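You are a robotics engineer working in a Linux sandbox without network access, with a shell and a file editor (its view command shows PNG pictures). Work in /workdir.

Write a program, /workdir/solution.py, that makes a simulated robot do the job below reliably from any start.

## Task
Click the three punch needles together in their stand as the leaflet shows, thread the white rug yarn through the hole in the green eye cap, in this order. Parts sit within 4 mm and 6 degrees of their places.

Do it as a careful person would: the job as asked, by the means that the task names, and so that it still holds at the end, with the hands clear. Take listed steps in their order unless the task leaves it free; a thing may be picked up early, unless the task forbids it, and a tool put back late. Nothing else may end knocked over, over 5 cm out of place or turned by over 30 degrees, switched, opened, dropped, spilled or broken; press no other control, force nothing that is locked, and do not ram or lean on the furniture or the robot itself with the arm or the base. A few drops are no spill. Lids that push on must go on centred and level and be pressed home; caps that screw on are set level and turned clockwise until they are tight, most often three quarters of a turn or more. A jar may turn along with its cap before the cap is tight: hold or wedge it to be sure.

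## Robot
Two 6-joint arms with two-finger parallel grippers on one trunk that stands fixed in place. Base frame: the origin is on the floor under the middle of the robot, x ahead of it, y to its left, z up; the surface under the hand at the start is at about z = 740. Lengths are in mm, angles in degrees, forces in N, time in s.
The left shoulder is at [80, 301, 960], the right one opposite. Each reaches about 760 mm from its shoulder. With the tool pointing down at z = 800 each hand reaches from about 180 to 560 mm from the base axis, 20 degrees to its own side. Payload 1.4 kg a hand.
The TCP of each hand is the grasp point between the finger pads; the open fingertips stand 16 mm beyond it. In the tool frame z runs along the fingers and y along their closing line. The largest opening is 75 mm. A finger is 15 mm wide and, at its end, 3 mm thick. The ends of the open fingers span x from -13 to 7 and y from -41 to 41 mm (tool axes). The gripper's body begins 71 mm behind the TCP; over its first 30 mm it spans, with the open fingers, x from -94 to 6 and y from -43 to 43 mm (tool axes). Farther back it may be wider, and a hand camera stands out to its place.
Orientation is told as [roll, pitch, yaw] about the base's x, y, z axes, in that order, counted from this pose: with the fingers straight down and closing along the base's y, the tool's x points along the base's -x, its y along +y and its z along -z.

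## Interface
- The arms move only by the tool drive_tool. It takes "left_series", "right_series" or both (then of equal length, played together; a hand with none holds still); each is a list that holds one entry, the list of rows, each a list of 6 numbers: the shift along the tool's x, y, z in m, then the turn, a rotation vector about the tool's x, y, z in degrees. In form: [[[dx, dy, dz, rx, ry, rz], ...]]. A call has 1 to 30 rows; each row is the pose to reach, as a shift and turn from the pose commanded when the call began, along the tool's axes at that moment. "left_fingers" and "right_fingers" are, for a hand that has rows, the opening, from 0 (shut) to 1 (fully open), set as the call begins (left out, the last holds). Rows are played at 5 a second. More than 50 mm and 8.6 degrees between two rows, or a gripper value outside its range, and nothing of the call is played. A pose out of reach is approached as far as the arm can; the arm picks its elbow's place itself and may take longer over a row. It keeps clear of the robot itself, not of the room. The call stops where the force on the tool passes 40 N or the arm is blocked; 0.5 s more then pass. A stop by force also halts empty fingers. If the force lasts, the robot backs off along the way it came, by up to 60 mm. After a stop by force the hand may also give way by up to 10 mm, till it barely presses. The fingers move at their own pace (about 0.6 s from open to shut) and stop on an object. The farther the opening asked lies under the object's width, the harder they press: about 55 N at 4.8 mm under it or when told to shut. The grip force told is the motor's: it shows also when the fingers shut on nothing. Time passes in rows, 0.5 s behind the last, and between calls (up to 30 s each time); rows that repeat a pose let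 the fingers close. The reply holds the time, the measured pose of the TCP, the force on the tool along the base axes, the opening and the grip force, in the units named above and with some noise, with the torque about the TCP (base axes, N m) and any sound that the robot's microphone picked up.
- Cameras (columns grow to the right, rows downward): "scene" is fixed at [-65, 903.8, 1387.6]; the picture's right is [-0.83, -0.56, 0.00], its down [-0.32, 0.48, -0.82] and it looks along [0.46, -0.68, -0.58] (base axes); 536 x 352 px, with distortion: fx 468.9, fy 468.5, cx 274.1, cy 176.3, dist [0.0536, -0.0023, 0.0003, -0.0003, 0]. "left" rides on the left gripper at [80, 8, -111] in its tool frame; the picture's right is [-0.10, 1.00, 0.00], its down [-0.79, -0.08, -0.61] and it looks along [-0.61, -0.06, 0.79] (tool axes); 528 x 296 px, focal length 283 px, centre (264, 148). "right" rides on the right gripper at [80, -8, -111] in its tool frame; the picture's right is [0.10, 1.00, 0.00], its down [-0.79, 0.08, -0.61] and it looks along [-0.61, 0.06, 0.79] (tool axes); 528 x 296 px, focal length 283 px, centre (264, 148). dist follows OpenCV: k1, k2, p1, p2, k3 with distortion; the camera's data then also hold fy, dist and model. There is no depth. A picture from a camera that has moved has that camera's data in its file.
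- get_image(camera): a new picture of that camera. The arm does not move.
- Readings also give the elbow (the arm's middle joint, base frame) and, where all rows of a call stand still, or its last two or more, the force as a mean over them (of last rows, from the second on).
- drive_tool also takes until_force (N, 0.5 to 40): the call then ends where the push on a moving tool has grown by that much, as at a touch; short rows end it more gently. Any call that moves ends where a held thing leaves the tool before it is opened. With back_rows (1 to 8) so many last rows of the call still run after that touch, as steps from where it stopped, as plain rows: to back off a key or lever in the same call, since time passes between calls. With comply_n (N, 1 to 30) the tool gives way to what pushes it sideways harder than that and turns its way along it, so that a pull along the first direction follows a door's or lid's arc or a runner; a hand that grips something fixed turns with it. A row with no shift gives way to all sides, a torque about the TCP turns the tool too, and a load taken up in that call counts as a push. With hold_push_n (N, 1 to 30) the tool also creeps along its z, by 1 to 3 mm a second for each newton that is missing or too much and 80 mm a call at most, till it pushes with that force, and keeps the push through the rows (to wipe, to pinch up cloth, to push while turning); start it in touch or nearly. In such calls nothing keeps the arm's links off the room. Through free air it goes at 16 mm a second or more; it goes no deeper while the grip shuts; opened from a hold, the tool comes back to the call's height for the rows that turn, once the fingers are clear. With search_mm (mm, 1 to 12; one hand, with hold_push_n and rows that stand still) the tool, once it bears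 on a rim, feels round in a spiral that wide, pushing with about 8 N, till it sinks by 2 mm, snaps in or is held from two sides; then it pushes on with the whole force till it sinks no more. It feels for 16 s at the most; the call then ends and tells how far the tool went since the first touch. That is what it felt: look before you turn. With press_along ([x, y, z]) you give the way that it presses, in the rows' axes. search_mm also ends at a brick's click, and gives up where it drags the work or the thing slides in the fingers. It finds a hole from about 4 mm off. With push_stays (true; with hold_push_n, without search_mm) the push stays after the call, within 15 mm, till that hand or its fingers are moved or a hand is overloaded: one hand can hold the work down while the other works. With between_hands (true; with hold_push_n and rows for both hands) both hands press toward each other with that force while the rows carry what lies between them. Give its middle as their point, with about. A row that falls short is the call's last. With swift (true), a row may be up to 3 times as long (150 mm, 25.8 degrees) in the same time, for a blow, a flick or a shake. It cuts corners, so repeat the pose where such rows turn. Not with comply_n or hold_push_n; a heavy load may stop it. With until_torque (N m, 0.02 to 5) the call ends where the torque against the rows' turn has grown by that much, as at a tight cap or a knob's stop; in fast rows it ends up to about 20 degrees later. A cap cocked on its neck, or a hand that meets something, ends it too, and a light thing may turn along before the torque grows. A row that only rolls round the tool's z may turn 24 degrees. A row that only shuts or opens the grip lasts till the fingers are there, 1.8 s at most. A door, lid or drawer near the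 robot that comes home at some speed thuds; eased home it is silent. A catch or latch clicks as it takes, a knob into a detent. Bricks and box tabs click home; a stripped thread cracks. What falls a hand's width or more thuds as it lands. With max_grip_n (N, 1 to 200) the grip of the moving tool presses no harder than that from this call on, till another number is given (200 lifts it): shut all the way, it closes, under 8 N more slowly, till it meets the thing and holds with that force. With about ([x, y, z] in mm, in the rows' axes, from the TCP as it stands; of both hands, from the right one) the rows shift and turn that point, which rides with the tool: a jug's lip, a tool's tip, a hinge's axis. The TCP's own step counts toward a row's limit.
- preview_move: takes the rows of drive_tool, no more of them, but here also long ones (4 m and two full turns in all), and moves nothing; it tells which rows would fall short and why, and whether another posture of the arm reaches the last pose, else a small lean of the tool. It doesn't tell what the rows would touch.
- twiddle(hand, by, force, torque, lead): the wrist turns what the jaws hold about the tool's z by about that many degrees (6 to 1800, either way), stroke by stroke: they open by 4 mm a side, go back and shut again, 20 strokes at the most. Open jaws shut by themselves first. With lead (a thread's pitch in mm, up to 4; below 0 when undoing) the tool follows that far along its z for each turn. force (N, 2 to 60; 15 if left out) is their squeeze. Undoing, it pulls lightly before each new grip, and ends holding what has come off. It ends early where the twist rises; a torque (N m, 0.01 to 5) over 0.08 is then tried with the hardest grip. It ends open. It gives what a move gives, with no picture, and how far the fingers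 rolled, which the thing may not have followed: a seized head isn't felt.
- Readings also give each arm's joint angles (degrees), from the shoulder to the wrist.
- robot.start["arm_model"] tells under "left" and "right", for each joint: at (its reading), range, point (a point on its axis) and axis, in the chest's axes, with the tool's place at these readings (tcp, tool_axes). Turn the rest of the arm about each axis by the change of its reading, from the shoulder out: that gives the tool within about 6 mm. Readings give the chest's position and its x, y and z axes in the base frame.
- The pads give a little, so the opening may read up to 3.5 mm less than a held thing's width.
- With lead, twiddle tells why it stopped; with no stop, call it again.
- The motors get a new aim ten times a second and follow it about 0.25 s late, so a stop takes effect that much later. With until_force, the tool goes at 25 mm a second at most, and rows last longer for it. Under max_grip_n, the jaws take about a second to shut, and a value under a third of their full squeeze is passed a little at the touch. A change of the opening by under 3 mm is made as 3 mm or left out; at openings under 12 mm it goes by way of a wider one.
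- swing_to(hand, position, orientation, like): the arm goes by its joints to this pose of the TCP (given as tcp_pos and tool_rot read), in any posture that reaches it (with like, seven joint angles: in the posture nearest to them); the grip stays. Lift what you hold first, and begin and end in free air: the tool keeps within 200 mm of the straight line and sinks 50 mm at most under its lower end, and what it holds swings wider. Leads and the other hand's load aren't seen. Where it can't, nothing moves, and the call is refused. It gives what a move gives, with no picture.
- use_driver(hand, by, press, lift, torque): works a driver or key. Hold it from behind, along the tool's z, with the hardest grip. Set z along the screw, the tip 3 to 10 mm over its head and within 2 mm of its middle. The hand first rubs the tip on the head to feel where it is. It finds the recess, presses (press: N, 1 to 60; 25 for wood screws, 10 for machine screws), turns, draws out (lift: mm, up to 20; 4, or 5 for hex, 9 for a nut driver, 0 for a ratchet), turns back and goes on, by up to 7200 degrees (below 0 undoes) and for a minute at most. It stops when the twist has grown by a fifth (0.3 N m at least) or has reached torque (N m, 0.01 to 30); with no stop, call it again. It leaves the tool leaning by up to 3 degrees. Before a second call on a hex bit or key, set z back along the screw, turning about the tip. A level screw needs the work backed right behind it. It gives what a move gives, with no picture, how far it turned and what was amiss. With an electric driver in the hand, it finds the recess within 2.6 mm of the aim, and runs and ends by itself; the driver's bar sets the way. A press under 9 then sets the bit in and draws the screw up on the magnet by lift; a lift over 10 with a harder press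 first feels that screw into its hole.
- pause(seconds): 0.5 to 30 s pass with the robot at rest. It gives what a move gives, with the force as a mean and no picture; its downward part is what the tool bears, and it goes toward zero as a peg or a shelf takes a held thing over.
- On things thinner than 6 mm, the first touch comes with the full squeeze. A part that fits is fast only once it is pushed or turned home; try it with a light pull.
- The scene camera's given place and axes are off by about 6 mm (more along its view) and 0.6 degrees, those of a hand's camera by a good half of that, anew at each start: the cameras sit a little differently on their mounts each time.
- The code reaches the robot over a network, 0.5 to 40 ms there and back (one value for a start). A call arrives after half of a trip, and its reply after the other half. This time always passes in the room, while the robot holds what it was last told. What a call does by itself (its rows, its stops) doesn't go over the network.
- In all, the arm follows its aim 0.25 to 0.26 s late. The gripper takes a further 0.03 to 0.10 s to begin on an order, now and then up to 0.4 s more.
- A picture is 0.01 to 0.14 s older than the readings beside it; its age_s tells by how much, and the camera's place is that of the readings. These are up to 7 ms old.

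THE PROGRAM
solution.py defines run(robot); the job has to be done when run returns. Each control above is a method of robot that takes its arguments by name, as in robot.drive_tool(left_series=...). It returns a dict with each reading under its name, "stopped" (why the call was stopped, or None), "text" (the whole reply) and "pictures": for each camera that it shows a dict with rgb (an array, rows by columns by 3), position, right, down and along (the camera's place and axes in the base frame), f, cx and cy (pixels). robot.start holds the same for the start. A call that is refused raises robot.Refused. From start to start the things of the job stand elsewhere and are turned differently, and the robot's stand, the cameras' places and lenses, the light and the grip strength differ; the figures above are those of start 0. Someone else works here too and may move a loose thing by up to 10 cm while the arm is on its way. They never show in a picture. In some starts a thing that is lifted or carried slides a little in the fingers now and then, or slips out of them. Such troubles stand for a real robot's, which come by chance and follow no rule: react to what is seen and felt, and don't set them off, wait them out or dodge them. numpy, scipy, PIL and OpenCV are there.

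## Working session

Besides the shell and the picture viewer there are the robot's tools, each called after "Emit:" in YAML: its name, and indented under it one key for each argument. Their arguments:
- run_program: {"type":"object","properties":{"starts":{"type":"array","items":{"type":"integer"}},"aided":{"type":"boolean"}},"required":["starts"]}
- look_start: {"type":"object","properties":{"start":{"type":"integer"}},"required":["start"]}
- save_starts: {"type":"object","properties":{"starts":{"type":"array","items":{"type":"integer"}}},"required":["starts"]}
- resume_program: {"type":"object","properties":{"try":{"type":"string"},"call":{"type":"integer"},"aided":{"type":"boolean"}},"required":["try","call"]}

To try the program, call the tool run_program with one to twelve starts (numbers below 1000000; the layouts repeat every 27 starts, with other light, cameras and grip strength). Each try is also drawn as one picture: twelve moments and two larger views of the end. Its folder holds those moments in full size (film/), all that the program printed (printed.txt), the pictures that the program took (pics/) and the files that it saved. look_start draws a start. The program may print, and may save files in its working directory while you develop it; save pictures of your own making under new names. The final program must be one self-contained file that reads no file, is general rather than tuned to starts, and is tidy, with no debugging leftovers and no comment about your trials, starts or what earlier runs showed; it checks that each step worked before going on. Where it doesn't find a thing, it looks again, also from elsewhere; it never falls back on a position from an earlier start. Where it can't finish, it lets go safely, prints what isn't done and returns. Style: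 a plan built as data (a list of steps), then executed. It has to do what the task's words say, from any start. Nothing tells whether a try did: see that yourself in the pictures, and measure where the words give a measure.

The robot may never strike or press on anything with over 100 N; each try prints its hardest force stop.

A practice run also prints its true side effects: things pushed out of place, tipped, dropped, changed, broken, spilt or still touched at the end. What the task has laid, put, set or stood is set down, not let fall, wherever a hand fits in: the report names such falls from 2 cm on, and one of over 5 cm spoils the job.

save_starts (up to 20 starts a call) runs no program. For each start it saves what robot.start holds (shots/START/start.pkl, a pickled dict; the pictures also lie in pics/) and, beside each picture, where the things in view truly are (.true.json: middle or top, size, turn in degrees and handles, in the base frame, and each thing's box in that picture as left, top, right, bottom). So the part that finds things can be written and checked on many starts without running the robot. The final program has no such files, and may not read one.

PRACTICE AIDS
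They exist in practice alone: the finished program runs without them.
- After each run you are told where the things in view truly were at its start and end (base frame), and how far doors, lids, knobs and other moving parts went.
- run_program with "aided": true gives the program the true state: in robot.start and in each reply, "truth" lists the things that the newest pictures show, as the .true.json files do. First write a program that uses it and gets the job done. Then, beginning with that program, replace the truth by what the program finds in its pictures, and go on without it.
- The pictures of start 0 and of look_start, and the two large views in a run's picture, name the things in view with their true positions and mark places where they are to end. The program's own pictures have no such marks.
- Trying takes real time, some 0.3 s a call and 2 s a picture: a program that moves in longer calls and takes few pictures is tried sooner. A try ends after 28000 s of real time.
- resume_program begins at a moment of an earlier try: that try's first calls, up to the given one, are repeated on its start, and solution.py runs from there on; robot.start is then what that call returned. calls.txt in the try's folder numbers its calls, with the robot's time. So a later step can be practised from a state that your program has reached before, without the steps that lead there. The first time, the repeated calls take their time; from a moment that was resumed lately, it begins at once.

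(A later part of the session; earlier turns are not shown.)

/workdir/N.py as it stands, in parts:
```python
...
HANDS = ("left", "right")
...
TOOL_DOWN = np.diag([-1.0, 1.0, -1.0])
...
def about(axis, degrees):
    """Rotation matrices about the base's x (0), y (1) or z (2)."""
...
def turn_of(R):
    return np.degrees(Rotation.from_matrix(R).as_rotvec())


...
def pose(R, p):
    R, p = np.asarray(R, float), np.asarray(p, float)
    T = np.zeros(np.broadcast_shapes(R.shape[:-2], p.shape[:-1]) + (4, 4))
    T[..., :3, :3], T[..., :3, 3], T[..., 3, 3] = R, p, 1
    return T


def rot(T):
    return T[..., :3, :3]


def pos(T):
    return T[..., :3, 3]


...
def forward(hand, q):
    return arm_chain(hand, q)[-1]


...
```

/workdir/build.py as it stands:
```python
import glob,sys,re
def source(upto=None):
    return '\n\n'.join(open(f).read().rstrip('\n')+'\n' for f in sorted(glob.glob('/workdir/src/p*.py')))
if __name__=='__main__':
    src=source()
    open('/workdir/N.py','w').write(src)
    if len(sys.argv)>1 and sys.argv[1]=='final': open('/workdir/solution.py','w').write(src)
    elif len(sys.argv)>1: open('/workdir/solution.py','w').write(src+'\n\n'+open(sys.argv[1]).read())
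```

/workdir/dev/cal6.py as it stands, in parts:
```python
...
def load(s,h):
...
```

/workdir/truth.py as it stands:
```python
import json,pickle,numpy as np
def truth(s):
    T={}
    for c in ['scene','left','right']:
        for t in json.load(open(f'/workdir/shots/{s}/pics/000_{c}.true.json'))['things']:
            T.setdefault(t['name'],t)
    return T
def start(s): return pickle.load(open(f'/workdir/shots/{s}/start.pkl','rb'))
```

```bash
cd /workdir && cat dev/cal2.py dev/cal6.py dev/cal7.py; cat mont.py plot.py
```

```text
import sys;sys.path.insert(0,'/workdir');sys.path.insert(0,'/workdir/dev')
from cal1 import *
def align(pic,marks,blobs):
    C=pic.told;best=(0,None)
    def match(C,tol):
        pic.place=C;out=[]
        for k,(c,X) in enumerate(marks):
            Xc=carry(inverse(C),X)
            if not pic.shows(Xc[None],4)[0] or not blobs[c]: continue
            u=pic.pixel(Xc);d=[norm(b-u) for b,a in blobs[c]];i=int(np.argmin(d))
            if d[i]<tol: out.append((k,blobs[c][i][0],d[i]))
        return out
    for c,X in marks[:6]:
        Xc=carry(inverse(C),X)
        for b,a in blobs[c]:
            if angle_between(Xc,pic.ray(b))<11:
                C2=C@pose(turn_onto(pic.ray(b),Xc),[0,0,0])
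                for tol in (16,8,4):
                    m=match(C2,tol)
                    if len(m)<3: break
                    P=np.array([marks[k][1] for k,_,_ in m]);U=np.array([u for _,u,_ in m])
                    f=lambda v:np.concatenate([(pic.pixel(carry(inverse(C@nudge(v)),P))-U).ravel(),v/[10,10,10,3,3,3]])
                    C2=C@nudge(least_squares(f,offset_of(C,C2),loss='soft_l1',max_nfev=8).x)
                else:
                    s=sum(1-(d/4)**2 for _,_,d in match(C2,4))
                    if s>best[0]: best=(s,C2)
    return best
def process(s):
    log=pickle.load(open(f'runs/007_start{s}/log.pkl','rb'));T=TR.truth(s)
    St=true_pose(T['needle stand'])
    marks=[(c,carry(St,[70.*(i-1),0,0])) for i,c in enumerate(COLOURS)]+[(c,np.array(T[c+' eye cap']['centre'])-5*UP) for c in COLOURS]+[(c,np.array(T[c+' needle handle']['centre'])) for c in COLOURS]
    out=[]
    for cam,P,r,q in log[1:]:
        pic=Picture(P,cam);blobs={c:[b for b in pic.blobs(c) if b[1]>20] for c in COLOURS}
        sc,C=align(pic,marks,blobs)
        if sc>3.3: out.append((cam,P,r,C,blobs))
    # axes of points and handles
    poses={'needle stand':St}
    for c in COLOURS:
        poses[c+' eye cap']=true_pose(T[c+' eye cap'])
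        for n,lo,hi in ((c+' needle point',2,17),(c+' needle handle',26,40)):
            cen=np.array(T[n]['centre'],float);v=[]
            for cam,P,r,C,blobs in out:
                pic=Picture(P,cam);pic.place=C
                for b,a in pic.blobs(c):
                    X=pic.on_level(b,cen[2]+(8 if 'handle' in n else 0))
                    if lo<norm((X-cen)[:2])<hi: v.append((X-cen)[:2])
            v=np.array(v)
            if len(v)<3: continue
            d=np.append(np.median(v,0),0)
            if 'point' in n: poses[n]=pose(frame_along(d),cen+d)
            else: poses[n]=pose(frame_along(-unit(d)+np.cos(np.radians(T[n]['tilt']))*UP),cen)
    pickle.dump((out,poses),open(f'cal_{s}.pkl','wb'));print(s,len(out),len(poses))
if __name__=='__main__':
    from multiprocessing import Pool
    Pool(2).map(process,[0,5,9,18,22,6])
import sys;sys.path.insert(0,'/workdir');sys.path.insert(0,'/workdir/dev')
from cal1 import *
import plot
def torque(h,q):
    sh,el,pi,wr,link,tool=arm_chain(h,q);s=SIDE[h]
    y=link[...,:,1];axes=[y,y,y,s*link[...,:,0],-s*tool[...,:3,2]];orig=[sh,el,pi,wr,wr]
    masses=[(1.47,(sh+el)/2),(0.98,el+.5*(pi-el)),(.47,(pi+wr)/2+link[...,:,0]*20),(.4,wr),(.7,carry(tool,[-40,0,-100]))]
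    out=[np.zeros(len(q))]
    for j in range(5):
        out.append(sum(np.sum(axes[j]*np.cross(p-orig[j],[0,0,-9.81e-3*m]),-1) for m,p in masses[j:]))
    return np.stack(out,-1)
def load(s,h):
    out,poses=pickle.load(open(f'cal2_{s}.pkl','rb'));log=pickle.load(open(f'runs/007_start{s}/log.pkl','rb'))
    cmd={l[2]['time']:l[3] for l in log[1:]}
    out=[o for o in out if o[0]==h]
    Tr=np.array([pose(told_rotation(o[2][h+'_tool_rot']),o[2][h+'_tcp_pos']) for o in out]);told=np.array([Picture(o[1],h).told for o in out])
    M=(inverse(Tr)@told);M=M[0]@nudge(offset_of(M[0],M).mean(0))
    q=solve_joints(h,told@inverse(M));C=np.array([o[3] for o in out])
    cov=np.array([np.linalg.inv(o[4]) for o in out])+np.diag(np.square([.4,.4,.4,.1,.1,.1]))
    W=np.linalg.cholesky(np.linalg.inv(cov)).transpose(0,2,1)
    return q,M,C,W,np.clip((np.array([cmd[o[2]['time']] for o in out])-q)/.3,-1,1),cov
def fit(s,h,terms,verbose=False):
    q,M,C,W,dirn,cov=load(s,h);tau=torque(h,q)
    F={'off':(np.ones_like(q),3),'flex':(tau,.5),'sign':(np.tanh(tau/.1),.6),'dir':(dirn,.5),'gain':((q-q.mean(0))/57,2),'sin':(np.sin(np.radians(q)),2),'cos':(np.cos(np.radians(q)),2)}
    use=[t for t in terms if t in F]
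    def model(x):
        dq=sum(x[12+6*k:18+6*k]*F[t][0] for k,t in enumerate(use))
        B=pose(np.eye(3),arm_base(h))
        return B@nudge(x[6:12])@inverse(B)@forward(h,q+dq)@M@nudge(x[:6])
    sp=np.r_[[5,5,5,3,3,3],[3,3,3,1,1,1] if 'base' in terms else [.01]*6,np.repeat([F[t][1] for t in use],6)]
    f=lambda x:np.r_[spin(W,offset_of(C,model(x))).ravel(),x/sp]
    r=least_squares(f,np.zeros(len(sp)),loss='soft_l1',f_scale=2);e=offset_of(C,model(r.x))
    good=np.sqrt(np.trace(cov[:,:3,:3],axis1=1,axis2=2))<2
    print(s,h,len(q),good.sum(),terms,'cost %.0f'%r.cost,np.median(np.abs(e[good]),0)*1.48)
    if verbose:
        print('    mount',r.x[:6],'base',r.x[6:12])
        for k,t in enumerate(use): print('   ',t,r.x[12+6*k:18+6*k])
    return r.cost
if __name__=='__main__':
  for terms in (['off'],['off','base'],['off','flex'],['off','flex','sign'],['off','flex','dir'],['off','flex','gain'],['off','flex','sin','cos'],['off','flex','sign','dir','base','sin','cos']):
    for s,h in ((0,'left'),(5,'right'),(9,'left')): fit(s,h,terms)
import sys;sys.path.insert(0,'/workdir');sys.path.insert(0,'/workdir/dev')
from cal6 import *
def mount_prior(s,h):
    q,M,C,W,dirn,cov=load(s,h);tau=torque(h,q)
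    def model(x):
        dq=x[12:18]+dirn*[-.19,-.06,-.02,-.04,-.08,-.08]+tau*(x[18:24]+[0,.03,.04,.4,.6,.07])+np.tanh(tau/.1)*x[24:30]
        B=pose(np.eye(3),arm_base(h))
        return B@nudge(x[6:12])@inverse(B)@forward(h,q+dq)@M@nudge(x[:6])
    sp=np.r_[[10,10,10,4,4,4],[30,30,30,2,2,2],[5]*6,[.01,.03,.03,.3,.3,.1],[.01,.01,.01,.1,.1,.1]]
    r=least_squares(lambda x:np.r_[spin(W,offset_of(C,model(x))).ravel(),x/sp],np.zeros(30),loss='soft_l1',f_scale=2)
    return M,r.x[:6],np.linalg.inv(r.jac.T@r.jac)[:6,:6]
def segs(p,gap):
    xA,zA,xB,xC,yD,xE,yE,zE,xF,yF=p
    A,B,C,D,E,F=[xA,0,zA],[xB,0,zA],[xC,0,-35],[xA,yD,zA],[xE,yE,zE],[xF,yF,-48]
    out=[]
    for s in (-1,1):
        L=[(D,E,6,[0,1,0]),(E,F,10,[0,1,0]),(A,D,2,[0,0,1])]+([(A,B,3,[0,-1,1]),(B,C,12,[0,-1,0])] if gap>30 else [])
        for a,b,n,o in L:
            a,b=np.array(a,float),np.array(b,float)
            for t in np.linspace(0,1,n+2)[1:-1]: out.append(((a+t*(b-a)+[0,gap/2,0])*[1,s,1],unit(b-a)*[1,s,1],np.array(o)*[1,s,1]))
    return [np.array(x) for x in zip(*out)]
def find(pic,M,p,gap,span):
    X,T,O=segs(p,gap);I=inverse(M);uv=pic.pixel(carry(I,X));al=unit(pic.pixel(carry(I,X+.1*T))-uv);n=al[:,::-1]*[1,-1]
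    n*=np.sign(np.sum(n*(pic.pixel(carry(I,X+O))-uv),-1))[:,None]
    steps=np.arange(-span-3,span+3.01,.5);rgb=pic.sample(uv[:,None]+steps[:,None]*n[:,None])
    w,drop,_=steepest_fall(-(rgb@np.array([1,.3,-.5])),steps,span)
    return n,np.sum(uv*n,-1)+w,drop>20
data=[]
for s in (0,5,9,18,22,6):
    log=pickle.load(open(f'runs/007_start{s}/log.pkl','rb'))
    for h in HANDS:
        L=[l for l in log if l[0]==h];pics=[(Picture(l[1],h),l[2][h+'_finger_gap']) for l in L[:3]]
        pics.append((Picture(dict(L[3][1],rgb=np.median([l[1]['rgb'] for l in L[3:]],0).astype(np.uint8)),h),74.9))
        data.append((s,h,pics)+mount_prior(s,h))
p=np.array([5,16,-5,-40,2,5,5,-10,5,17.]);m=np.array([d[4] for d in data])
for span in (14,12,8,5,3,2,2):
    obs=[[find(pic,d[3]@nudge(m[i]),p,g,span) for pic,g in d[2]] for i,d in enumerate(data)]
    def f(x):
        out=[]
        S={g:segs(x[:10],g)[0] for d in data for _,g in d[2]}
        for i,d in enumerate(data):
            v=x[10+6*i:16+6*i];I=inverse(d[3]@nudge(v))
            for (pic,g),(n,o,ok) in zip(d[2],obs[i]): out.append((np.sum(pic.pixel(carry(I,S[g]))*n,-1)-o)[ok]/.5)
            out.append(np.linalg.cholesky(np.linalg.inv(d[5])).T@(v-d[4]))
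        return np.concatenate(out)
    r=least_squares(f,np.r_[p,m.ravel()],loss='soft_l1',max_nfev=6);p=r.x[:10];m=r.x[10:].reshape(-1,6)
    print(span,p,np.median(np.abs(r.fun))*.5)
for i,d in enumerate(data):
    e=m[i]-d[4];print(d[0],d[1],'mount',m[i],'chi',round(e@np.linalg.inv(d[5])@e,1),'abs',pos(d[3]@nudge(m[i])))
print(m.mean(0),m.std(0));print(data[0][3],data[1][3])
import sys
from PIL import Image,ImageDraw
def mont(files,out,cols=3,scale=1.0,crop=None):
    ims=[Image.open(f).convert('RGB') for f in files]
    if crop: ims=[i.crop(crop) for i in ims]
    ims=[i.resize((int(i.width*scale),int(i.height*scale)),Image.LANCZOS) for i in ims]
    w=max(i.width for i in ims);h=max(i.height for i in ims)
    W=Image.new('RGB',(w*cols,h*((len(ims)+cols-1)//cols)))
    for k,i in enumerate(ims):
        ImageDraw.Draw(i).text((2,2),files[k].split('/')[-1][:-4],fill=(255,0,255))
        W.paste(i,((k%cols)*w,(k//cols)*h))
    W.save(out)
if __name__=='__main__':
    mont(sys.argv[4:],sys.argv[1],int(sys.argv[2]),float(sys.argv[3]))
import numpy as np,cv2
COL=[(200,0,0),(0,140,0),(0,0,220),(0,140,200),(180,0,180),(90,90,90),(160,160,0)]
def panel(series,title='',w=400,h=280,lines=True,xr=None,yr=None):
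    im=np.full((h,w,3),255,np.uint8)
    X=np.concatenate([np.asarray(s[0],float) for s in series]);Y=np.concatenate([np.asarray(s[1],float) for s in series])
    x0,x1=xr or (X.min(),X.max());y0,y1=yr or (Y.min(),Y.max())
    f=lambda x,y:(int(40+(x-x0)/(x1-x0+1e-9)*(w-50)),int(h-20-(y-y0)/(y1-y0+1e-9)*(h-40)))
    for t in np.linspace(0,1,5):
        y=y0+t*(y1-y0);x=x0+t*(x1-x0)
        cv2.line(im,f(x0,y),f(x1,y),(225,225,225));cv2.line(im,f(x,y0),f(x,y1),(225,225,225))
        cv2.putText(im,'%.3g'%y,(0,f(x0,y)[1]+3),0,.35,(0,0,0));cv2.putText(im,'%.3g'%x,(f(x,y0)[0]-12,h-5),0,.35,(0,0,0))
    for k,s in enumerate(series):
        P=[f(a,b) for a,b in zip(s[0],s[1])]
        for i,p in enumerate(P):
            cv2.circle(im,p,2,COL[k%7],-1)
            if lines and i: cv2.line(im,P[i-1],p,COL[k%7])
    cv2.putText(im,title,(45,12),0,.45,(0,0,0));return im
def grid(ims,cols,out):
    h=max(i.shape[0] for i in ims);w=max(i.shape[1] for i in ims)
    W=np.zeros((h*((len(ims)+cols-1)//cols),w*cols,3),np.uint8)
    for k,i in enumerate(ims): W[k//cols*h:k//cols*h+i.shape[0],k%cols*w:k%cols*w+i.shape[1]]=i
    cv2.imwrite(out,W)
```

View /workdir/start0/pics/000_scene.png

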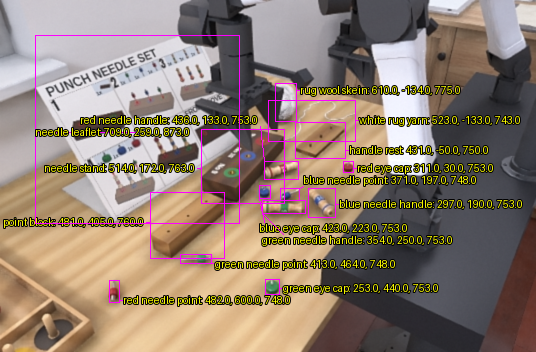

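```bash
cd /workdir && python3 -c "
from truth import *
T=truth(0)
for k,v in T.items(): print({a:b for a,b in v.items() if a!='box'})
"; ls v runs
```

```text
{'name': 'needle stand', 'centre': [514.0, 172.0, 763.0], 'size': [240.0, 90.0, 46.0], 'yaw': 98.0, 'tilt': 0, 'foot_top_z': [740.0, 786.0]}
{'name': 'red needle point', 'centre': [482.0, 600.0, 748.0], 'size': [16.0, 16.0, 51.0], 'yaw': 48.0, 'tilt': 90, 'foot_top_z': [739.0, 757.0]}
{'name': 'blue needle point', 'centre': [371.0, 197.0, 748.0], 'size': [16.0, 16.0, 55.0], 'yaw': 162.0, 'tilt': 90, 'foot_top_z': [740.0, 756.0]}
{'name': 'green needle point', 'centre': [413.0, 464.0, 748.0], 'size': [16.0, 16.0, 58.0], 'yaw': -56.0, 'tilt': 90, 'foot_top_z': [738.0, 757.0]}
{'name': 'red needle handle', 'centre': [436.0, 133.0, 753.0], 'size': [30.0, 30.0, 90.0], 'yaw': -32.0, 'tilt': 93, 'foot_top_z': [731.0, 776.0]}
{'name': 'red eye cap', 'centre': [311.0, 30.0, 753.0], 'size': [25.0, 25.0, 26.0], 'yaw': -177.0, 'tilt': 0, 'foot_top_z': [740.0, 766.0]}
{'name': 'blue needle handle', 'centre': [297.0, 190.0, 753.0], 'size': [30.0, 30.0, 90.0], 'yaw': -122.0, 'tilt': 93, 'foot_top_z': [736.0, 771.0]}
{'name': 'blue eye cap', 'centre': [423.0, 223.0, 753.0], 'size': [25.0, 25.0, 26.0], 'yaw': -4.0, 'tilt': 0, 'foot_top_z': [740.0, 766.0]}
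{'name': 'green needle handle', 'centre': [354.0, 250.0, 753.0], 'size': [30.0, 30.0, 90.0], 'yaw': 129.0, 'tilt': 93, 'foot_top_z': [732.0, 775.0]}
{'name': 'green eye cap', 'centre': [253.0, 440.0, 753.0], 'size': [25.0, 25.0, 26.0], 'yaw': 20.0, 'tilt': 0, 'foot_top_z': [740.0, 766.0]}
{'name': 'white rug yarn', 'centre': [523.0, -133.0, 743.0], 'corners': [[603.0, -63.0, 756.0], [523.0, 10.0, 741.0], [424.0, -241.0, 741.0], [534.0, -262.0, 741.0]], 'top_z': 773.0}
{'name': 'point block', 'centre': [481.0, 405.0, 760.0], 'size': [160.0, 48.0, 40.0], 'yaw': -90.0, 'tilt': 0, 'foot_top_z': [740.0, 780.0]}
{'name': 'handle rest', 'centre': [431.0, -50.0, 750.0], 'size': [160.0, 60.0, 21.0], 'yaw': -90.0, 'tilt': 0, 'foot_top_z': [740.0, 761.0]}
{'name': 'needle leaflet', 'centre': [709.0, 259.0, 873.0], 'size': [420.0, 193.0, 265.0], 'yaw': -94.0, 'tilt': 0, 'foot_top_z': [740.0, 1005.0]}
{'name': 'rug wool skein', 'centre': [610.0, -134.0, 775.0], 'size': [147.0, 78.0, 70.0], 'yaw': -60.0, 'tilt': 0, 'foot_top_z': [740.0, 810.0]}
runs:
002_start1
004_start0
005_start1
005_start2
006_start2
007_start0
007_start18
007_start22
007_start5
007_start6
007_start9

v:
a.png
all0.png
all1.png
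all2.png
b.png
left.png
m.png
p.png
right.png
scene.png
```

```bash
cd /workdir && ls runs/004_start0/pics/*.png | head -50; ls runs/004_start0; python3 mont.py v/m.png 3 1 $(ls runs/004_start0/pics/*.png | sed -n '4,15p')
```

```text
runs/004_start0/pics/000_left.png
runs/004_start0/pics/000_right.png
runs/004_start0/pics/000_scene.png
runs/004_start0/pics/002_left.png
runs/004_start0/pics/004_left.png
runs/004_start0/pics/006_left.png
runs/004_start0/pics/008_left.png
runs/004_start0/pics/010_left.png
runs/004_start0/pics/013_left.png
runs/004_start0/pics/015_left.png
runs/004_start0/pics/017_left.png
runs/004_start0/pics/019_left.png
runs/004_start0/pics/021_left.png
runs/004_start0/pics/024_left.png
runs/004_start0/pics/026_left.png
runs/004_start0/pics/028_left.png
runs/004_start0/pics/030_right.png
runs/004_start0/pics/032_right.png
runs/004_start0/pics/035_right.png
calls.txt
film
film.png
pics
printed.txt
solution.py
```

View /workdir/v/m.png

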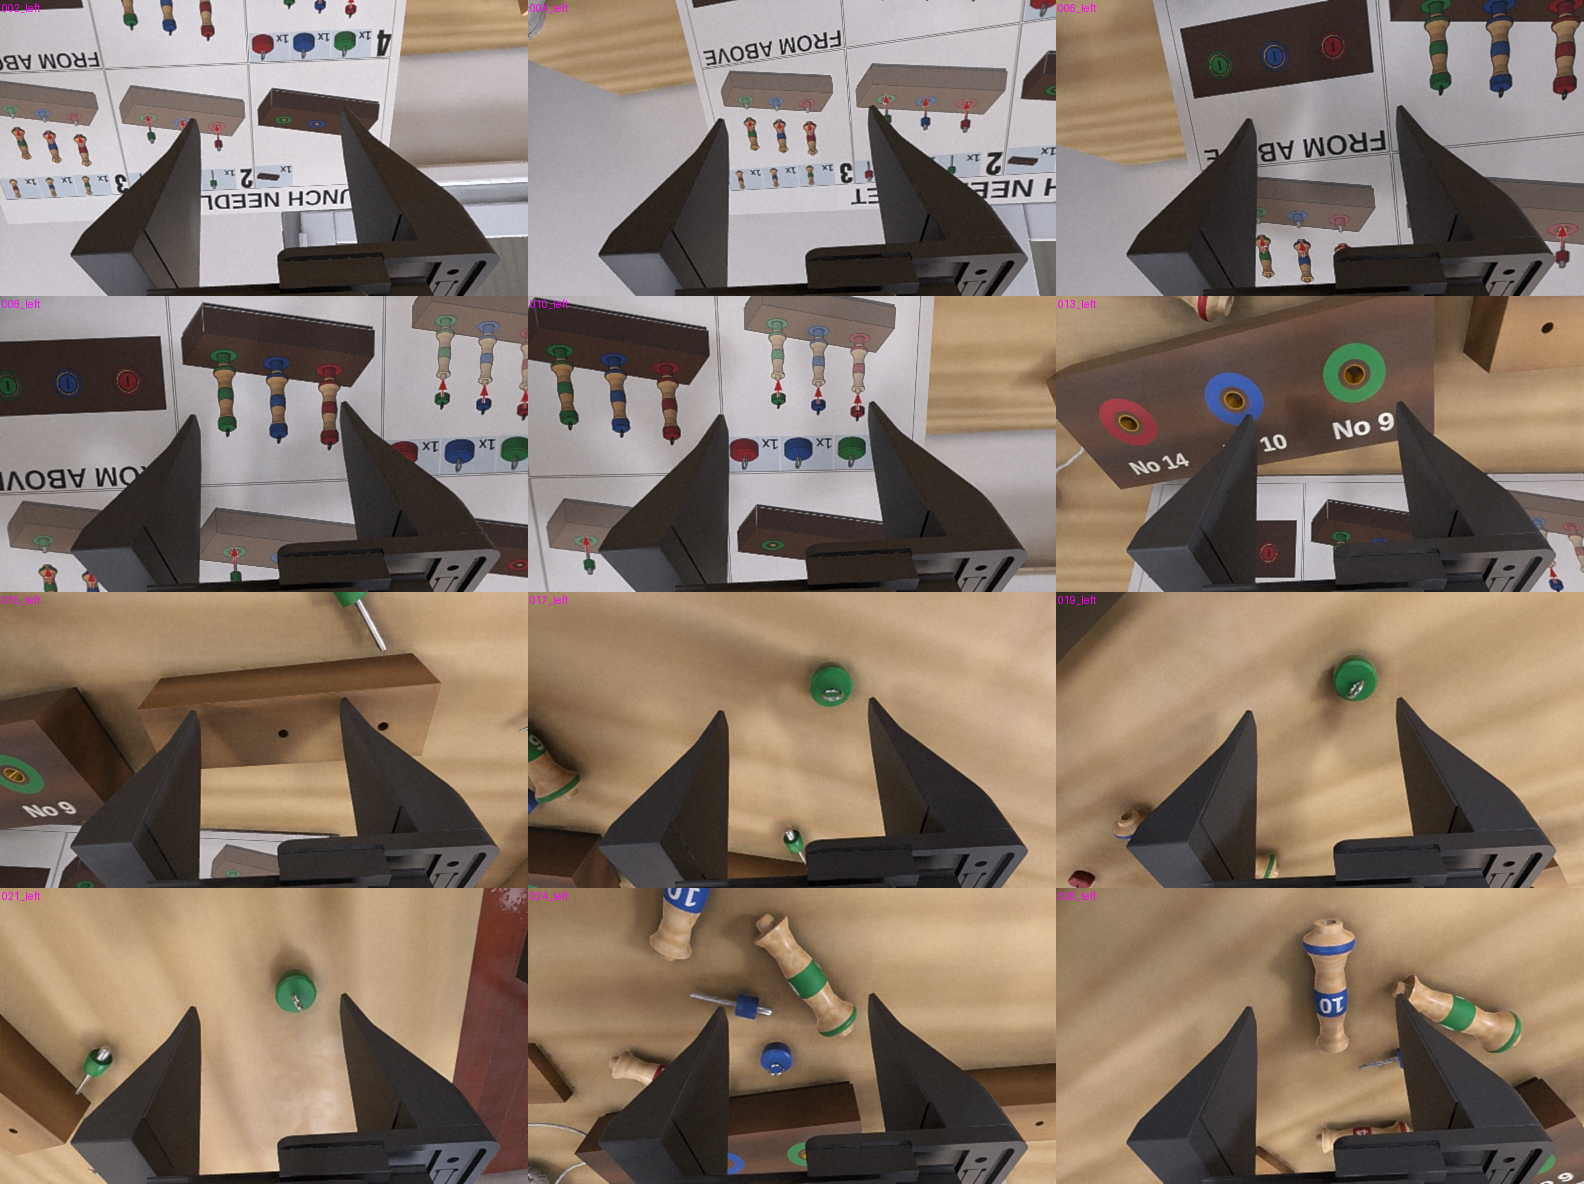

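```bash
cd /workdir && export OMP_NUM_THREADS=1 OPENBLAS_NUM_THREADS=1 && cat > dev/stiff.py <<'E'
import sys;sys.path.insert(0,'/workdir')
from N import *
import pickle
np.set_printoptions(precision=2,suppress=True,linewidth=200)
def jac(h,q):
    T=forward(h,q);Ts=forward(h,q+0.01*np.eye(6))
    return np.hstack([(pos(Ts)-pos(T))/1000,np.radians(turn_of(rot(Ts)@rot(T).T))]).T/np.radians(.01)
for s in (0,5,9):
  log=pickle.load(open(f'runs/007_start{s}/log.pkl','rb'))
  for h in HANDS:
    E=[];Tq=[];Q=[]
    for cam,P,r,qc in log[1:]:
        if cam!=h: continue
        q=np.delete(r[h+'_joint angles'],2);w=np.r_[r[h+'_ft_force'],r[h+'_ft_torque']]
        E.append(qc-q);Tq.append(jac(h,q).T@w);Q.append(q)
    E=np.array(E);Tq=np.array(Tq)
    print(s,h,'K Nm/deg',np.sum(E*Tq,0)/np.sum(E*E,0),'corr',np.array([np.corrcoef(E[:,j],Tq[:,j])[0,1] for j in range(6)]),'fric',np.median(np.abs(Tq),0),'band',np.median(np.abs(E),0))
print(np.hstack([E,Tq])[5:25]);print(r['text'])
E
python3 dev/stiff.py
```

```text
0 left K Nm/deg [-0.67  0.32 -1.32  0.67 -0.04 -0.14] corr [-0.42  0.53 -0.69  0.48 -0.13 -0.33] fric [0.34 0.42 1.14 0.67 0.12 0.11] band [0.32 0.79 0.52 0.66 0.49 0.33]
0 right K Nm/deg [-0.99  0.33 -1.58  1.05  0.01 -0.11] corr [-0.37  0.46 -0.72  0.52  0.03 -0.22] fric [0.37 0.48 1.2  0.99 0.14 0.12] band [0.23 0.95 0.57 0.49 0.39 0.44]
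5 left K Nm/deg [-0.63  0.18 -1.54  0.52 -0.06 -0.15] corr [-0.44  0.35 -0.82  0.48 -0.27 -0.46] fric [0.24 0.27 0.98 0.62 0.08 0.08] band [0.23 0.7  0.5  0.62 0.65 0.39]
5 right K Nm/deg [-0.64  0.23 -1.78  1.04 -0.05 -0.12] corr [-0.23  0.27 -0.68  0.48 -0.11 -0.3 ] fric [0.38 0.56 1.21 0.92 0.1  0.13] band [0.19 0.82 0.51 0.47 0.39 0.48]
9 left K Nm/deg [-0.39  0.24 -1.78  0.18 -0.04 -0.07] corr [-0.27  0.49 -0.79  0.11 -0.15 -0.24] fric [0.22 0.29 1.07 0.64 0.07 0.08] band [0.27 0.68 0.56 0.55 0.47 0.5 ]
9 right K Nm/deg [-0.4   0.32 -0.62  0.36 -0.04 -0.05] corr [-0.16  0.38 -0.4   0.18 -0.18 -0.04] fric [0.26 0.52 1.58 1.06 0.1  0.1 ] band [0.22 0.9  0.46 0.53 0.63 0.33]
[[ 0.18  0.89 -0.83  0.75  0.46 -0.21  0.68  1.22  2.59  2.52 -0.12 -0.04]
 [ 0.3   0.46  0.9  -1.01  0.57 -0.65  0.05 -0.92 -1.59 -1.11  0.   -0.1 ]
 [ 0.35  0.75 -0.36 -0.8   0.65  0.17 -0.37  0.32  0.11 -0.    0.09 -0.03]
 [ 0.   -1.3   0.01  0.33 -0.33 -0.46  0.29  0.42  0.08 -0.2  -0.16  0.01]
 [-0.23  0.61 -0.23 -0.93  0.63 -0.52 -0.35  0.72  1.64  1.56 -0.    0.36]
 [-0.19 -0.9   0.3  -0.44 -0.66  0.4  -0.55 -0.22 -0.92 -0.71  0.15  0.1 ]
 [ 0.15  1.76 -2.3   0.36  0.65  0.31  0.13  1.94  2.76  2.66 -0.05 -0.51]
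 [ 0.29 -0.61 -0.73  0.24  0.64  0.5  -0.26 -1.47 -2.84 -2.6   0.03  0.41]
 [-0.16  1.45 -2.35  1.9  -0.42 -0.48 -0.14 -0.63 -0.96 -0.91 -0.    0.05]
 [ 0.13 -1.08  0.24 -0.07  0.49 -0.44  0.01  0.78  1.03  0.82 -0.05  0.12]
 [ 0.25 -0.79 -0.13 -0.21  0.68 -0.38  0.15 -0.19 -0.58 -0.46 -0.11  0.  ]
 [ 0.1  -1.08  0.49 -0.71  0.4   0.14  0.1   0.45 -0.14 -0.33 -0.12 -0.03]
 [-0.19  1.12 -1.37  1.13  0.03  0.28 -0.23  0.98  1.83  1.46 -0.01  0.09]
 [-0.34 -0.91  0.09 -0.41 -0.51  0.09 -0.49 -0.77 -1.59 -0.92  0.19  0.15]
 [-0.25 -0.39  0.19  0.45 -0.91 -0.33 -0.34  0.12 -0.58 -0.43  0.26 -0.02]
 [ 0.31  1.56 -2.16  1.29  0.89 -0.27  0.1   1.42  1.8   1.28 -0.    0.  ]
 [ 0.26 -0.9   0.37 -0.77  0.41 -0.15 -0.06 -0.47 -1.98 -1.14 -0.17 -0.18]
 [ 0.19  0.8  -0.59  0.29 -0.74  0.13 -0.65  1.24  2.75  2.08  0.25  0.38]
 [-0.29 -0.95  0.54  0.62 -0.72  0.35 -0.32 -0.82 -1.97 -1.54  0.05  0.08]
 [-0.22  0.99 -1.09  1.03 -0.61 -0.41  0.28  0.19  0.24  0.1  -0.02  0.01]]
time: 522.0
left_tcp_pos: [189.5, 484.4, 991.7]
left_tool_rot: [0.1, -10.3, 54.9]
left_ft_force: [-0.1, 0.2, 0.9]
left_ft_torque: [-0.03, 0.0, -0.02]
left_finger_gap: 75.1
left_grasp_force: 0.1
left_joint angles: [-54.9, -10.1, 0.0, 110.1, 69.6, 90.1, 0.0]
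left_elbow: [44.9, 279.0, 1220.1]
right_tcp_pos: [456.6, 44.8, 913.3]
right_tool_rot: [-16.2, -18.2, 114.5]
right_ft_force: [-3.9, -3.7, -1.2]
right_ft_torque: [0.04, -0.06, 0.02]
right_finger_gap: 75.1
right_grasp_force: 0.1
right_joint angles: [41.7, 43.0, 0.0, 62.0, 53.8, 78.2, -68.0]
right_elbow: [208.8, -167.0, 1152.9]
right joints allow a turn about the tool's z of: [190.0, -50.0]
chest position: [-0.0, 0.0, 960.0]
chest axes: [[1.0, 0.0, 0.0], [0.0, 1.0, 0.0], [0.0, 0.0, 1.0]]
```

```bash
cd /workdir && cat > dev/push.py <<'E'
import pickle
def run(robot):
    log=open('log.txt','w');h='left'
    def show(tag,r):
        print(tag,r['stopped'],r[h+'_tcp_pos'],r[h+'_tool_rot'],r[h+'_ft_force'],r.get(h+'_mean force'),r[h+'_ft_torque'],r[h+'_joint angles'],r['time'],'|',' / '.join(l for l in r['text'].split('\n') if not l.startswith(('left_','right_','chest','time','truth'))),file=log)
    def swing(T): return robot.swing_to(hand=h,position=pos(T).tolist(),orientation=Rotation.from_matrix(rot(T)@TOOL_DOWN).as_euler('xyz',degrees=True).tolist())
    def mv(T,v,n=1,still=3,**kw):
        d=rot(T).T@np.array(v,float)/1000
        rows=[[*(d*(i+1)/n),0,0,0] for i in range(n)]+[[*d,0,0,0]]*still
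        return robot.drive_tool(left_series=[rows],**kw)
    for T in (pose(TOOL_DOWN,[340,360,790]),pose(about(1,-50)@TOOL_DOWN,[390,370,790])):
        show('swing',swing(T))
        show('shut',mv(T,[0,0,0],left_fingers=0))
        show('touch',mv(T,[0,0,-60],15,0,until_force=6))
        show('still',mv(T,[0,0,0]))
        for i in range(12):
            r=mv(T,[0,0,-2]);show('push%d'%i,r)
            if r['stopped']: break
        show('up',mv(T,[0,0,50],3))
        show('swing',swing(T))
        show('down',mv(T,[0,0,-28],3))
        for f in (5,15,30):
            show('hold%d'%f,mv(T,[0,0,0],1,14,hold_push_n=f,press_along=(rot(T).T@[0,0,-1.]).tolist()))
            show('still',mv(T,[0,0,0]))
        show('up',mv(T,[0,0,50],3))
        show('up',mv(T,[0,0,50],3))
E
python3 build.py dev/push.py
```

```text
(no output)
```

Emit:
run_program:
  starts: [0]

```text
start 0: the program ran to its end; ended at 84 s after 52 calls; force stops 2, the hardest at 48 N; side effects: none; picture: runs/008_start0/film.png
truly, at the start (base frame, mm): needle stand middle [514.0, 172.0, 763.0], turned 98.0 degrees; red needle point middle [482.0, 600.0, 748.0], turned 48.0 degrees; blue needle point middle [371.0, 197.0, 748.0], turned 162.0 degrees; green needle point middle [413.0, 464.0, 748.0], turned -56.0 degrees; red needle handle middle [436.0, 133.0, 753.0], turned -32.0 degrees; red eye cap middle [311.0, 30.0, 753.0], turned -177.0 degrees; blue needle handle middle [297.0, 190.0, 753.0], turned -122.0 degrees; blue eye cap middle [423.0, 223.0, 753.0], turned -4.0 degrees; green needle handle middle [354.0, 250.0, 753.0], turned 129.0 degrees; green eye cap middle [253.0, 440.0, 753.0], turned 20.0 degrees; white rug yarn middle [523.0, -133.0, 743.0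]; point block middle [481.0, 405.0, 760.0], turned -90.0 degrees; handle rest middle [431.0, -50.0, 750.0], turned -90.0 degrees; needle leaflet middle [709.0, 259.0, 873.0], turned -94.0 degrees; rug wool skein middle [610.0, -134.0, 775.0], turned -60.0 degrees
truly, at the end (base frame, mm): needle stand middle [514.0, 172.0, 763.0], turned 98.0 degrees; red needle point middle [482.0, 600.0, 748.0], turned 48.0 degrees; blue needle point middle [371.0, 197.0, 748.0], turned 162.0 degrees; green needle point middle [413.0, 464.0, 748.0], turned -56.0 degrees; red needle handle middle [436.0, 133.0, 753.0], turned -32.0 degrees; red eye cap middle [311.0, 30.0, 753.0], turned -177.0 degrees; blue needle handle middle [297.0, 190.0, 753.0], turned -122.0 degrees; blue eye cap middle [423.0, 223.0, 753.0], turned -4.0 degrees; green needle handle middle [354.0, 250.0, 753.0], turned 129.0 degrees; green eye cap middle [253.0, 440.0, 753.0], turned 20.0 degrees; white rug yarn middle [523.0, -133.0, 743.0]; point block middle [481.0, 405.0, 760.0], turned -90.0 degrees; handle rest middle [431.0, -50.0, 750.0], turned -90.0 degrees; needle leaflet middle [709.0, 259.0, 873.0], turned -94.0 degrees; rug wool skein middle [610.0, -134.0, 775.0], turned -60.0 degrees
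```

```bash
cd /workdir && cut -c1-420 runs/008_start0/log.txt
```

```text
swing None [343.6, 359.9, 792.8] [0.4, -0.5, -0.2] [1.1, 0.7, 2.0] None [0.02, 0.08, -0.01] [-10.2, 26.5, 0.0, 117.4, 35.5, 90.3, -10.4] 1.0 | 
shut None [341.5, 360.0, 792.4] [0.2, -0.2, -0.1] [0.1, -0.2, 0.4] [-0.02, -0.03, 0.7] [0.01, 0.0, 0.02] [-10.3, 26.5, 0.0, 117.6, 35.6, 90.2, -10.4] 2.8 | left joints allow a turn about the tool's z of: [110.0, -130.0]
touch stopped in row 12 (left hand): the force on the tool changed by as much as was asked; the commanded pose now lies on the row's line, as far along as the tool got [342.4, 360.2, 755.1] [0.2, -0.2, -0.1] [3.3, 0.4, -0.2] None [-0.03, 0.08, 0.01] [-10.3, 32.5, 0.0, 119.2, 28.1, 90.2, -10.4] 5.8 | left joints allow a turn about the tool's z of: [110.0, -130.0] / stopped in row 12 (left hand): the force on the tool 
still None [341.9, 360.1, 754.9] [0.2, -0.1, -0.1] [-0.1, -1.9, 0.8] [1.33, -0.26, 1.16] [0.01, -0.01, 0.02] [-10.3, 32.5, 0.0, 119.3, 28.1, 90.2, -10.4] 7.1 | left joints allow a turn about the tool's z of: [110.0, -130.0]
push0 None [342.1, 360.0, 754.7] [0.2, -0.2, -0.1] [-0.1, 0.0, 2.7] [1.15, -0.26, 2.48] [0.04, 0.06, -0.01] [-10.3, 32.5, 0.0, 119.3, 28.0, 90.2, -10.4] 8.4 | left joints allow a turn about the tool's z of: [110.0, -130.0]
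push1 None [342.2, 360.2, 754.6] [0.2, -0.2, -0.1] [1.2, -1.7, 2.8] [0.85, -0.66, 3.03] [0.03, 0.02, 0.01] [-10.4, 32.5, 0.0, 119.3, 27.9, 90.2, -10.4] 9.7 | left joints allow a turn about the tool's z of: [110.0, -130.0]
push2 None [342.2, 360.2, 754.1] [0.2, -0.2, -0.1] [-0.6, -1.4, 3.3] [0.17, -0.48, 4.71] [0.05, 0.02, 0.01] [-10.4, 32.6, 0.0, 119.3, 27.9, 90.2, -10.4] 11.0 | left joints allow a turn about the tool's z of: [110.0, -130.0]
push3 None [342.3, 360.1, 753.9] [0.2, -0.3, -0.1] [-0.1, -0.1, 4.8] [-0.86, -0.71, 5.8] [0.06, -0.01, 0.02] [-10.3, 32.6, 0.0, 119.3, 27.8, 90.2, -10.4] 12.4 | left joints allow a turn about the tool's z of: [110.0, -130.0]
push4 None [342.3, 360.2, 753.7] [0.2, -0.3, -0.1] [-0.6, -1.5, 6.1] [-0.6, -0.75, 7.55] [0.01, -0.06, 0.01] [-10.4, 32.7, 0.0, 119.3, 27.8, 90.2, -10.4] 13.7 | left joints allow a turn about the tool's z of: [110.0, -130.0]
push5 None [342.3, 359.9, 753.6] [0.2, -0.3, -0.1] [-0.5, -0.6, 8.7] [-0.17, 0.11, 8.29] [0.01, -0.05, 0.04] [-10.3, 32.7, 0.0, 119.3, 27.8, 90.2, -10.4] 15.0 | left joints allow a turn about the tool's z of: [110.0, -130.0]
push6 None [342.5, 359.9, 753.4] [0.2, -0.3, -0.1] [-0.4, -0.6, 9.0] [-0.62, -0.34, 9.88] [-0.01, -0.04, 0.02] [-10.3, 32.7, 0.0, 119.3, 27.7, 90.2, -10.4] 16.3 | left joints allow a turn about the tool's z of: [110.0, -130.0]
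push7 None [342.4, 360.0, 753.2] [0.2, -0.2, -0.1] [-2.8, 0.1, 11.0] [-2.64, -0.81, 11.3] [0.04, -0.1, -0.01] [-10.3, 32.8, 0.0, 119.3, 27.7, 90.2, -10.4] 17.6 | left joints allow a turn about the tool's z of: [110.0, -130.0]
push8 None [342.4, 360.2, 753.0] [0.2, -0.2, -0.1] [-3.2, -0.8, 12.9] [-2.67, -1.03, 12.84] [0.0, -0.13, 0.0] [-10.3, 32.8, 0.0, 119.3, 27.7, 90.2, -10.4] 18.9 | left joints allow a turn about the tool's z of: [110.0, -130.0]
push9 None [342.4, 360.2, 752.9] [0.2, -0.2, -0.1] [-2.8, -0.4, 13.7] [-2.82, -0.76, 13.83] [0.03, -0.12, 0.0] [-10.3, 32.8, 0.0, 119.3, 27.7, 90.2, -10.4] 20.3 | left joints allow a turn about the tool's z of: [110.0, -130.0]
push10 None [342.1, 360.3, 752.7] [0.2, -0.2, -0.1] [-3.8, -0.8, 15.0] [-3.34, -0.99, 15.07] [0.04, -0.11, 0.03] [-10.3, 32.9, 0.0, 119.3, 27.6, 90.2, -10.4] 21.6 | left joints allow a turn about the tool's z of: [110.0, -130.0]
push11 None [342.1, 360.3, 752.5] [0.2, -0.2, -0.1] [-3.7, -1.0, 16.1] [-3.76, -1.19, 16.79] [-0.02, -0.13, -0.03] [-10.3, 32.9, 0.0, 119.2, 27.6, 90.2, -10.4] 22.9 | left joints allow a turn about the tool's z of: [110.0, -130.0]
up None [336.3, 358.7, 774.2] [0.0, 1.0, -0.1] [-0.6, 1.0, -2.1] [0.16, 0.12, -2.37] [-0.01, -0.07, 0.04] [-10.3, 29.4, 0.0, 118.8, 32.8, 90.1, -10.4] 24.6 | left joints allow a turn about the tool's z of: [110.0, -130.0]
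swing None [337.0, 359.1, 784.7] [0.0, 0.8, -0.1] [0.0, -0.7, -3.1] None [0.05, -0.08, 0.03] [-10.4, 27.6, 0.0, 118.3, 34.8, 90.1, -10.4] 25.4 | 
down None [342.4, 360.5, 766.6] [0.2, -0.2, 0.0] [0.5, -0.1, 1.7] [0.3, -0.4, 1.95] [0.02, 0.07, 0.0] [-10.4, 30.6, 0.0, 118.8, 30.3, 90.1, -10.4] 27.1 | left joints allow a turn about the tool's z of: [110.0, -130.0]
hold5 None [341.8, 360.5, 753.7] [0.2, -0.2, 0.0] [-0.7, -0.9, 8.0] [-0.26, -0.46, 6.08] [0.02, -0.03, -0.01] [-10.4, 32.6, 0.0, 119.4, 27.7, 90.1, -10.5] 30.6 | left joints allow a turn about the tool's z of: [110.0, -130.0]
still None [341.8, 360.5, 753.7] [0.2, -0.2, 0.0] [-1.2, -0.7, 8.2] [-0.33, -0.92, 8.03] [0.01, -0.04, -0.04] [-10.4, 32.6, 0.0, 119.4, 27.7, 90.1, -10.5] 31.9 | left joints allow a turn about the tool's z of: [110.0, -130.0]
hold15 None [342.0, 360.0, 752.5] [0.2, -0.1, 0.0] [-3.1, -0.6, 16.0] [-2.94, -1.1, 15.66] [0.02, -0.08, -0.01] [-10.4, 32.9, 0.0, 119.2, 27.7, 90.1, -10.4] 35.5 | left joints allow a turn about the tool's z of: [110.0, -130.0]
still None [342.0, 360.0, 752.5] [0.2, -0.1, 0.0] [-2.9, -0.9, 16.0] [-2.95, -1.05, 16.77] [0.0, -0.1, 0.01] [-10.4, 32.9, 0.0, 119.2, 27.7, 90.1, -10.4] 36.8 | left joints allow a turn about the tool's z of: [110.0, -130.0]
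hold30 None [342.3, 360.5, 750.7] [0.0, 1.0, 0.0] [-2.4, -0.8, 30.6] [-2.96, -1.22, 28.37] [-0.05, -0.14, 0.02] [-10.4, 34.1, 0.0, 117.9, 28.9, 90.2, -10.5] 40.3 | left joints allow a turn about the tool's z of: [110.0, -130.0]
still None [342.3, 360.5, 750.7] [0.0, 1.0, 0.0] [-2.1, -1.3, 29.7] [-2.18, -1.21, 30.36] [-0.03, -0.15, -0.03] [-10.4, 34.1, 0.0, 117.9, 28.9, 90.2, -10.5] 41.6 | left joints allow a turn about the tool's z of: [110.0, -130.0]
up None [337.3, 359.4, 757.2] [-0.1, 1.1, 0.0] [1.9, 0.0, -2.1] [3.62, 0.31, -2.0] [-0.02, 0.03, 0.07] [-10.4, 32.4, 0.0, 119.0, 29.7, 90.1, -10.4] 43.3 | left joints allow a turn about the tool's z of: [110.0, -130.0]
up None [337.3, 359.8, 804.9] [0.0, 0.8, 0.0] [0.3, -0.1, -2.0] [-0.27, -0.58, -1.93] [0.02, -0.05, 0.03] [-10.5, 24.8, 0.0, 116.8, 39.1, 90.1, -10.5] 45.0 | left joints allow a turn about the tool's z of: [110.0, -130.0]
swing None [390.3, 369.7, 787.2] [-0.1, -49.2, 0.1] [3.5, 0.3, -2.4] None [-0.02, 0.09, 0.05] [-16.7, 16.6, 0.0, 155.5, -40.1, 77.4, -11.0] 46.2 | 
shut None [390.2, 369.6, 787.1] [-0.2, -49.2, 0.1] [2.6, -0.4, -1.4] [2.39, -0.13, -1.91] [-0.01, 0.06, 0.05] [-16.7, 16.6, 0.0, 155.5, -40.1, 77.4, -11.0] 47.6 | left joints allow a turn about the tool's z of: [110.0, -130.0]
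touch stopped in row 9 (left hand): the force on the tool changed by as much as was asked; the commanded pose now lies on the row's line, as far along as the tool got [390.8, 370.1, 763.2] [0.3, -50.1, -0.2] [-0.5, -0.6, -1.1] None [0.04, -0.06, 0.07] [-16.8, 25.3, 0.0, 156.4, -50.6, 77.3, -11.0] 49.9 | left joints allow a turn about the tool's z of: [110.0, -130.0] / stopped in row 9 (left hand): the force on the to
still None [390.8, 369.9, 763.1] [0.3, -50.1, -0.2] [-0.7, 0.1, -0.4] [-0.62, -0.51, -0.1] [0.02, -0.06, 0.01] [-16.7, 25.3, 0.0, 156.3, -50.6, 77.4, -11.0] 51.3 | left joints allow a turn about the tool's z of: [110.0, -130.0]
push0 None [390.7, 370.2, 762.9] [0.2, -50.1, -0.1] [-0.5, -1.4, 1.6] [0.43, -0.5, 1.65] [0.03, 0.05, 0.06] [-16.8, 25.4, 0.0, 156.4, -50.7, 77.3, -11.0] 52.6 | left joints allow a turn about the tool's z of: [110.0, -130.0]
push1 None [390.6, 370.4, 762.4] [0.2, -50.2, -0.1] [-3.4, -0.5, 5.8] [-2.72, -1.29, 6.52] [0.0, 0.12, 0.07] [-16.9, 25.6, 0.0, 156.3, -50.9, 77.2, -11.0] 53.9 | left joints allow a turn about the tool's z of: [110.0, -130.0]
push2 None [390.6, 370.5, 762.0] [0.1, -50.2, -0.1] [-6.3, -1.0, 11.9] [-6.19, -1.47, 12.94] [-0.01, 0.19, 0.07] [-16.9, 25.7, 0.0, 156.4, -51.1, 77.1, -11.0] 55.2 | left joints allow a turn about the tool's z of: [110.0, -130.0]
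push3 None [390.6, 370.2, 762.1] [0.1, -50.5, -0.1] [-7.4, -1.9, 13.9] [-7.47, -1.67, 14.6] [0.0, 0.22, 0.06] [-16.9, 26.0, 0.0, 156.6, -51.8, 77.0, -11.0] 56.5 | left joints allow a turn about the tool's z of: [110.0, -130.0]
push4 None [390.6, 369.7, 761.8] [0.0, -50.9, -0.2] [-9.8, -1.9, 17.0] [-10.33, -1.27, 18.55] [-0.02, 0.28, 0.03] [-17.0, 26.4, 0.0, 156.9, -52.9, 76.8, -11.0] 57.9 | left joints allow a turn about the tool's z of: [110.0, -130.0]
push5 None [390.6, 368.9, 761.1] [0.0, -51.0, -0.3] [-13.1, -1.2, 21.8] [-13.32, -0.98, 23.14] [-0.03, 0.3, 0.0] [-16.9, 26.6, 0.0, 156.9, -53.2, 76.8, -11.0] 59.2 | left joints allow a turn about the tool's z of: [110.0, -130.0]
push6 None [390.5, 369.0, 761.0] [0.0, -51.3, -0.3] [-13.7, -2.6, 23.1] [-14.35, -1.72, 24.09] [-0.05, 0.33, 0.03] [-16.9, 26.9, 0.0, 157.2, -54.1, 76.6, -11.0] 60.5 | left joints allow a turn about the tool's z of: [110.0, -130.0]
push7 None [390.4, 369.1, 760.7] [-0.4, -51.5, -0.1] [-15.7, -1.7, 27.5] [-16.37, -1.27, 27.29] [-0.06, 0.36, 0.02] [-17.2, 27.1, 0.0, 157.2, -54.5, 76.1, -11.0] 61.8 | left joints allow a turn about the tool's z of: [110.0, -130.0]
push8 None [390.4, 369.0, 760.3] [-0.3, -51.9, -0.2] [-18.0, -1.5, 29.0] [-18.78, -1.41, 30.06] [-0.04, 0.38, -0.02] [-17.2, 27.5, 0.0, 157.6, -55.7, 76.1, -11.0] 63.1 | left joints allow a turn about the tool's z of: [110.0, -120.0]
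push9 stopped in row 2 (left hand): the force on the tool passed its limit at 43 N (the readings are from after the stop); the commanded pose is now the measured one [390.8, 368.5, 762.9] [-1.1, -52.5, 0.0] [-1.3, 0.7, 2.2] None [-0.03, 0.02, -0.05] [-17.6, 27.1, 0.0, 157.8, -55.8, 75.1, -10.9] 64.0 | left joints allow a turn about the tool's z of: [110.0, -130.0] / stops so far: 1, the hardest at 43 N / stopped in r
up None [386.1, 368.4, 805.4] [-1.4, -51.5, 0.6] [1.2, -0.4, -2.4] [0.59, -0.1, -3.15] [0.0, -0.03, 0.0] [-17.8, 11.0, 0.0, 157.6, -38.6, 75.2, -11.0] 65.7 | left joints allow a turn about the tool's z of: [110.0, -130.0] / stops so far: 1, the hardest at 43 N
swing None [387.0, 369.3, 789.8] [-0.7, -49.9, 0.5] [-3.1, 0.2, 1.1] None [0.03, -0.01, -0.08] [-17.2, 15.6, 0.0, 156.6, -40.7, 76.6, -11.0] 66.5 | stops so far: 1, the hardest at 43 N
down None [388.0, 369.5, 762.7] [-0.7, -49.9, 0.5] [-2.0, 1.1, 2.7] [-0.87, 0.8, 3.13] [-0.04, 0.05, -0.06] [-17.2, 25.1, 0.0, 156.7, -50.3, 76.5, -11.0] 68.2 | left joints allow a turn about the tool's z of: [110.0, -130.0] / stops so far: 1, the hardest at 43 N
hold5 None [387.9, 369.5, 762.3] [-0.5, -50.4, 0.3] [-6.4, 1.0, 10.4] [-6.45, 0.14, 9.93] [-0.02, 0.16, 0.04] [-17.2, 25.5, 0.0, 157.1, -51.6, 76.6, -11.0] 71.7 | left joints allow a turn about the tool's z of: [110.0, -130.0] / stops so far: 1, the hardest at 43 N
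still None [387.9, 369.5, 762.3] [-0.5, -50.4, 0.3] [-5.9, -0.3, 9.2] [-6.41, 0.04, 9.35] [-0.04, 0.15, 0.04] [-17.2, 25.5, 0.0, 157.1, -51.6, 76.6, -11.0] 73.0 | left joints allow a turn about the tool's z of: [110.0, -130.0] / stops so far: 1, the hardest at 43 N
hold15 None [387.5, 369.5, 761.5] [-0.1, -51.1, 0.0] [-12.8, -1.3, 17.9] [-12.64, -0.89, 19.22] [0.01, 0.28, 0.01] [-17.2, 26.4, 0.0, 157.7, -53.9, 76.5, -11.0] 76.6 | left joints allow a turn about the tool's z of: [110.0, -130.0] / stops so far: 1, the hardest at 43 N
still None [387.5, 369.5, 761.5] [-0.1, -51.1, 0.0] [-11.8, -0.8, 18.5] [-12.68, -1.23, 19.01] [0.04, 0.24, 0.03] [-17.2, 26.4, 0.0, 157.7, -53.9, 76.5, -11.0] 77.9 | left joints allow a turn about the tool's z of: [110.0, -130.0] / stops so far: 1, the hardest at 43 N
hold30 stopped in row 3 (left hand): the force on the tool passed its limit at 48 N (the readings are from after the stop); the commanded pose is now the measured one [386.7, 369.3, 762.5] [-0.3, -51.7, 0.1] [-0.9, -0.8, 1.9] [-18.13, -1.71, 26.78] [0.03, 0.07, 0.03] [-17.5, 26.4, 0.0, 158.3, -55.0, 76.1, -11.0] 78.9 | left joints allow a turn about the tool's z of: [110.0, -130.0] / stops so far: 2, the hardest at 4
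still None [386.8, 369.4, 762.5] [-0.3, -51.8, 0.1] [-1.3, -0.8, 1.5] [-1.84, 0.12, 1.69] [0.01, -0.04, 0.01] [-17.5, 26.4, 0.0, 158.2, -55.0, 76.1, -11.0] 80.2 | left joints allow a turn about the tool's z of: [110.0, -130.0] / stops so far: 2, the hardest at 48 N
up None [384.0, 368.8, 806.6] [-0.7, -50.9, 0.4] [-0.2, -0.3, -2.2] [-0.61, -0.45, -2.49] [0.01, -0.07, 0.02] [-17.5, 10.0, 0.0, 157.5, -37.0, 76.2, -11.0] 81.9 | left joints allow a turn about the tool's z of: [110.0, -130.0] / stops so far: 2, the hardest at 48 N
up None [382.4, 369.3, 855.7] [-0.8, -50.7, 0.6] [0.1, 0.1, -1.7] [0.61, -0.41, -3.08] [-0.04, -0.04, -0.02] [-17.7, -4.4, 0.0, 153.7, -18.7, 76.1, -11.0] 83.7 | left joints allow a turn about the tool's z of: [110.0, -130.0] / stops so far: 2, the hardest at 48 N
```

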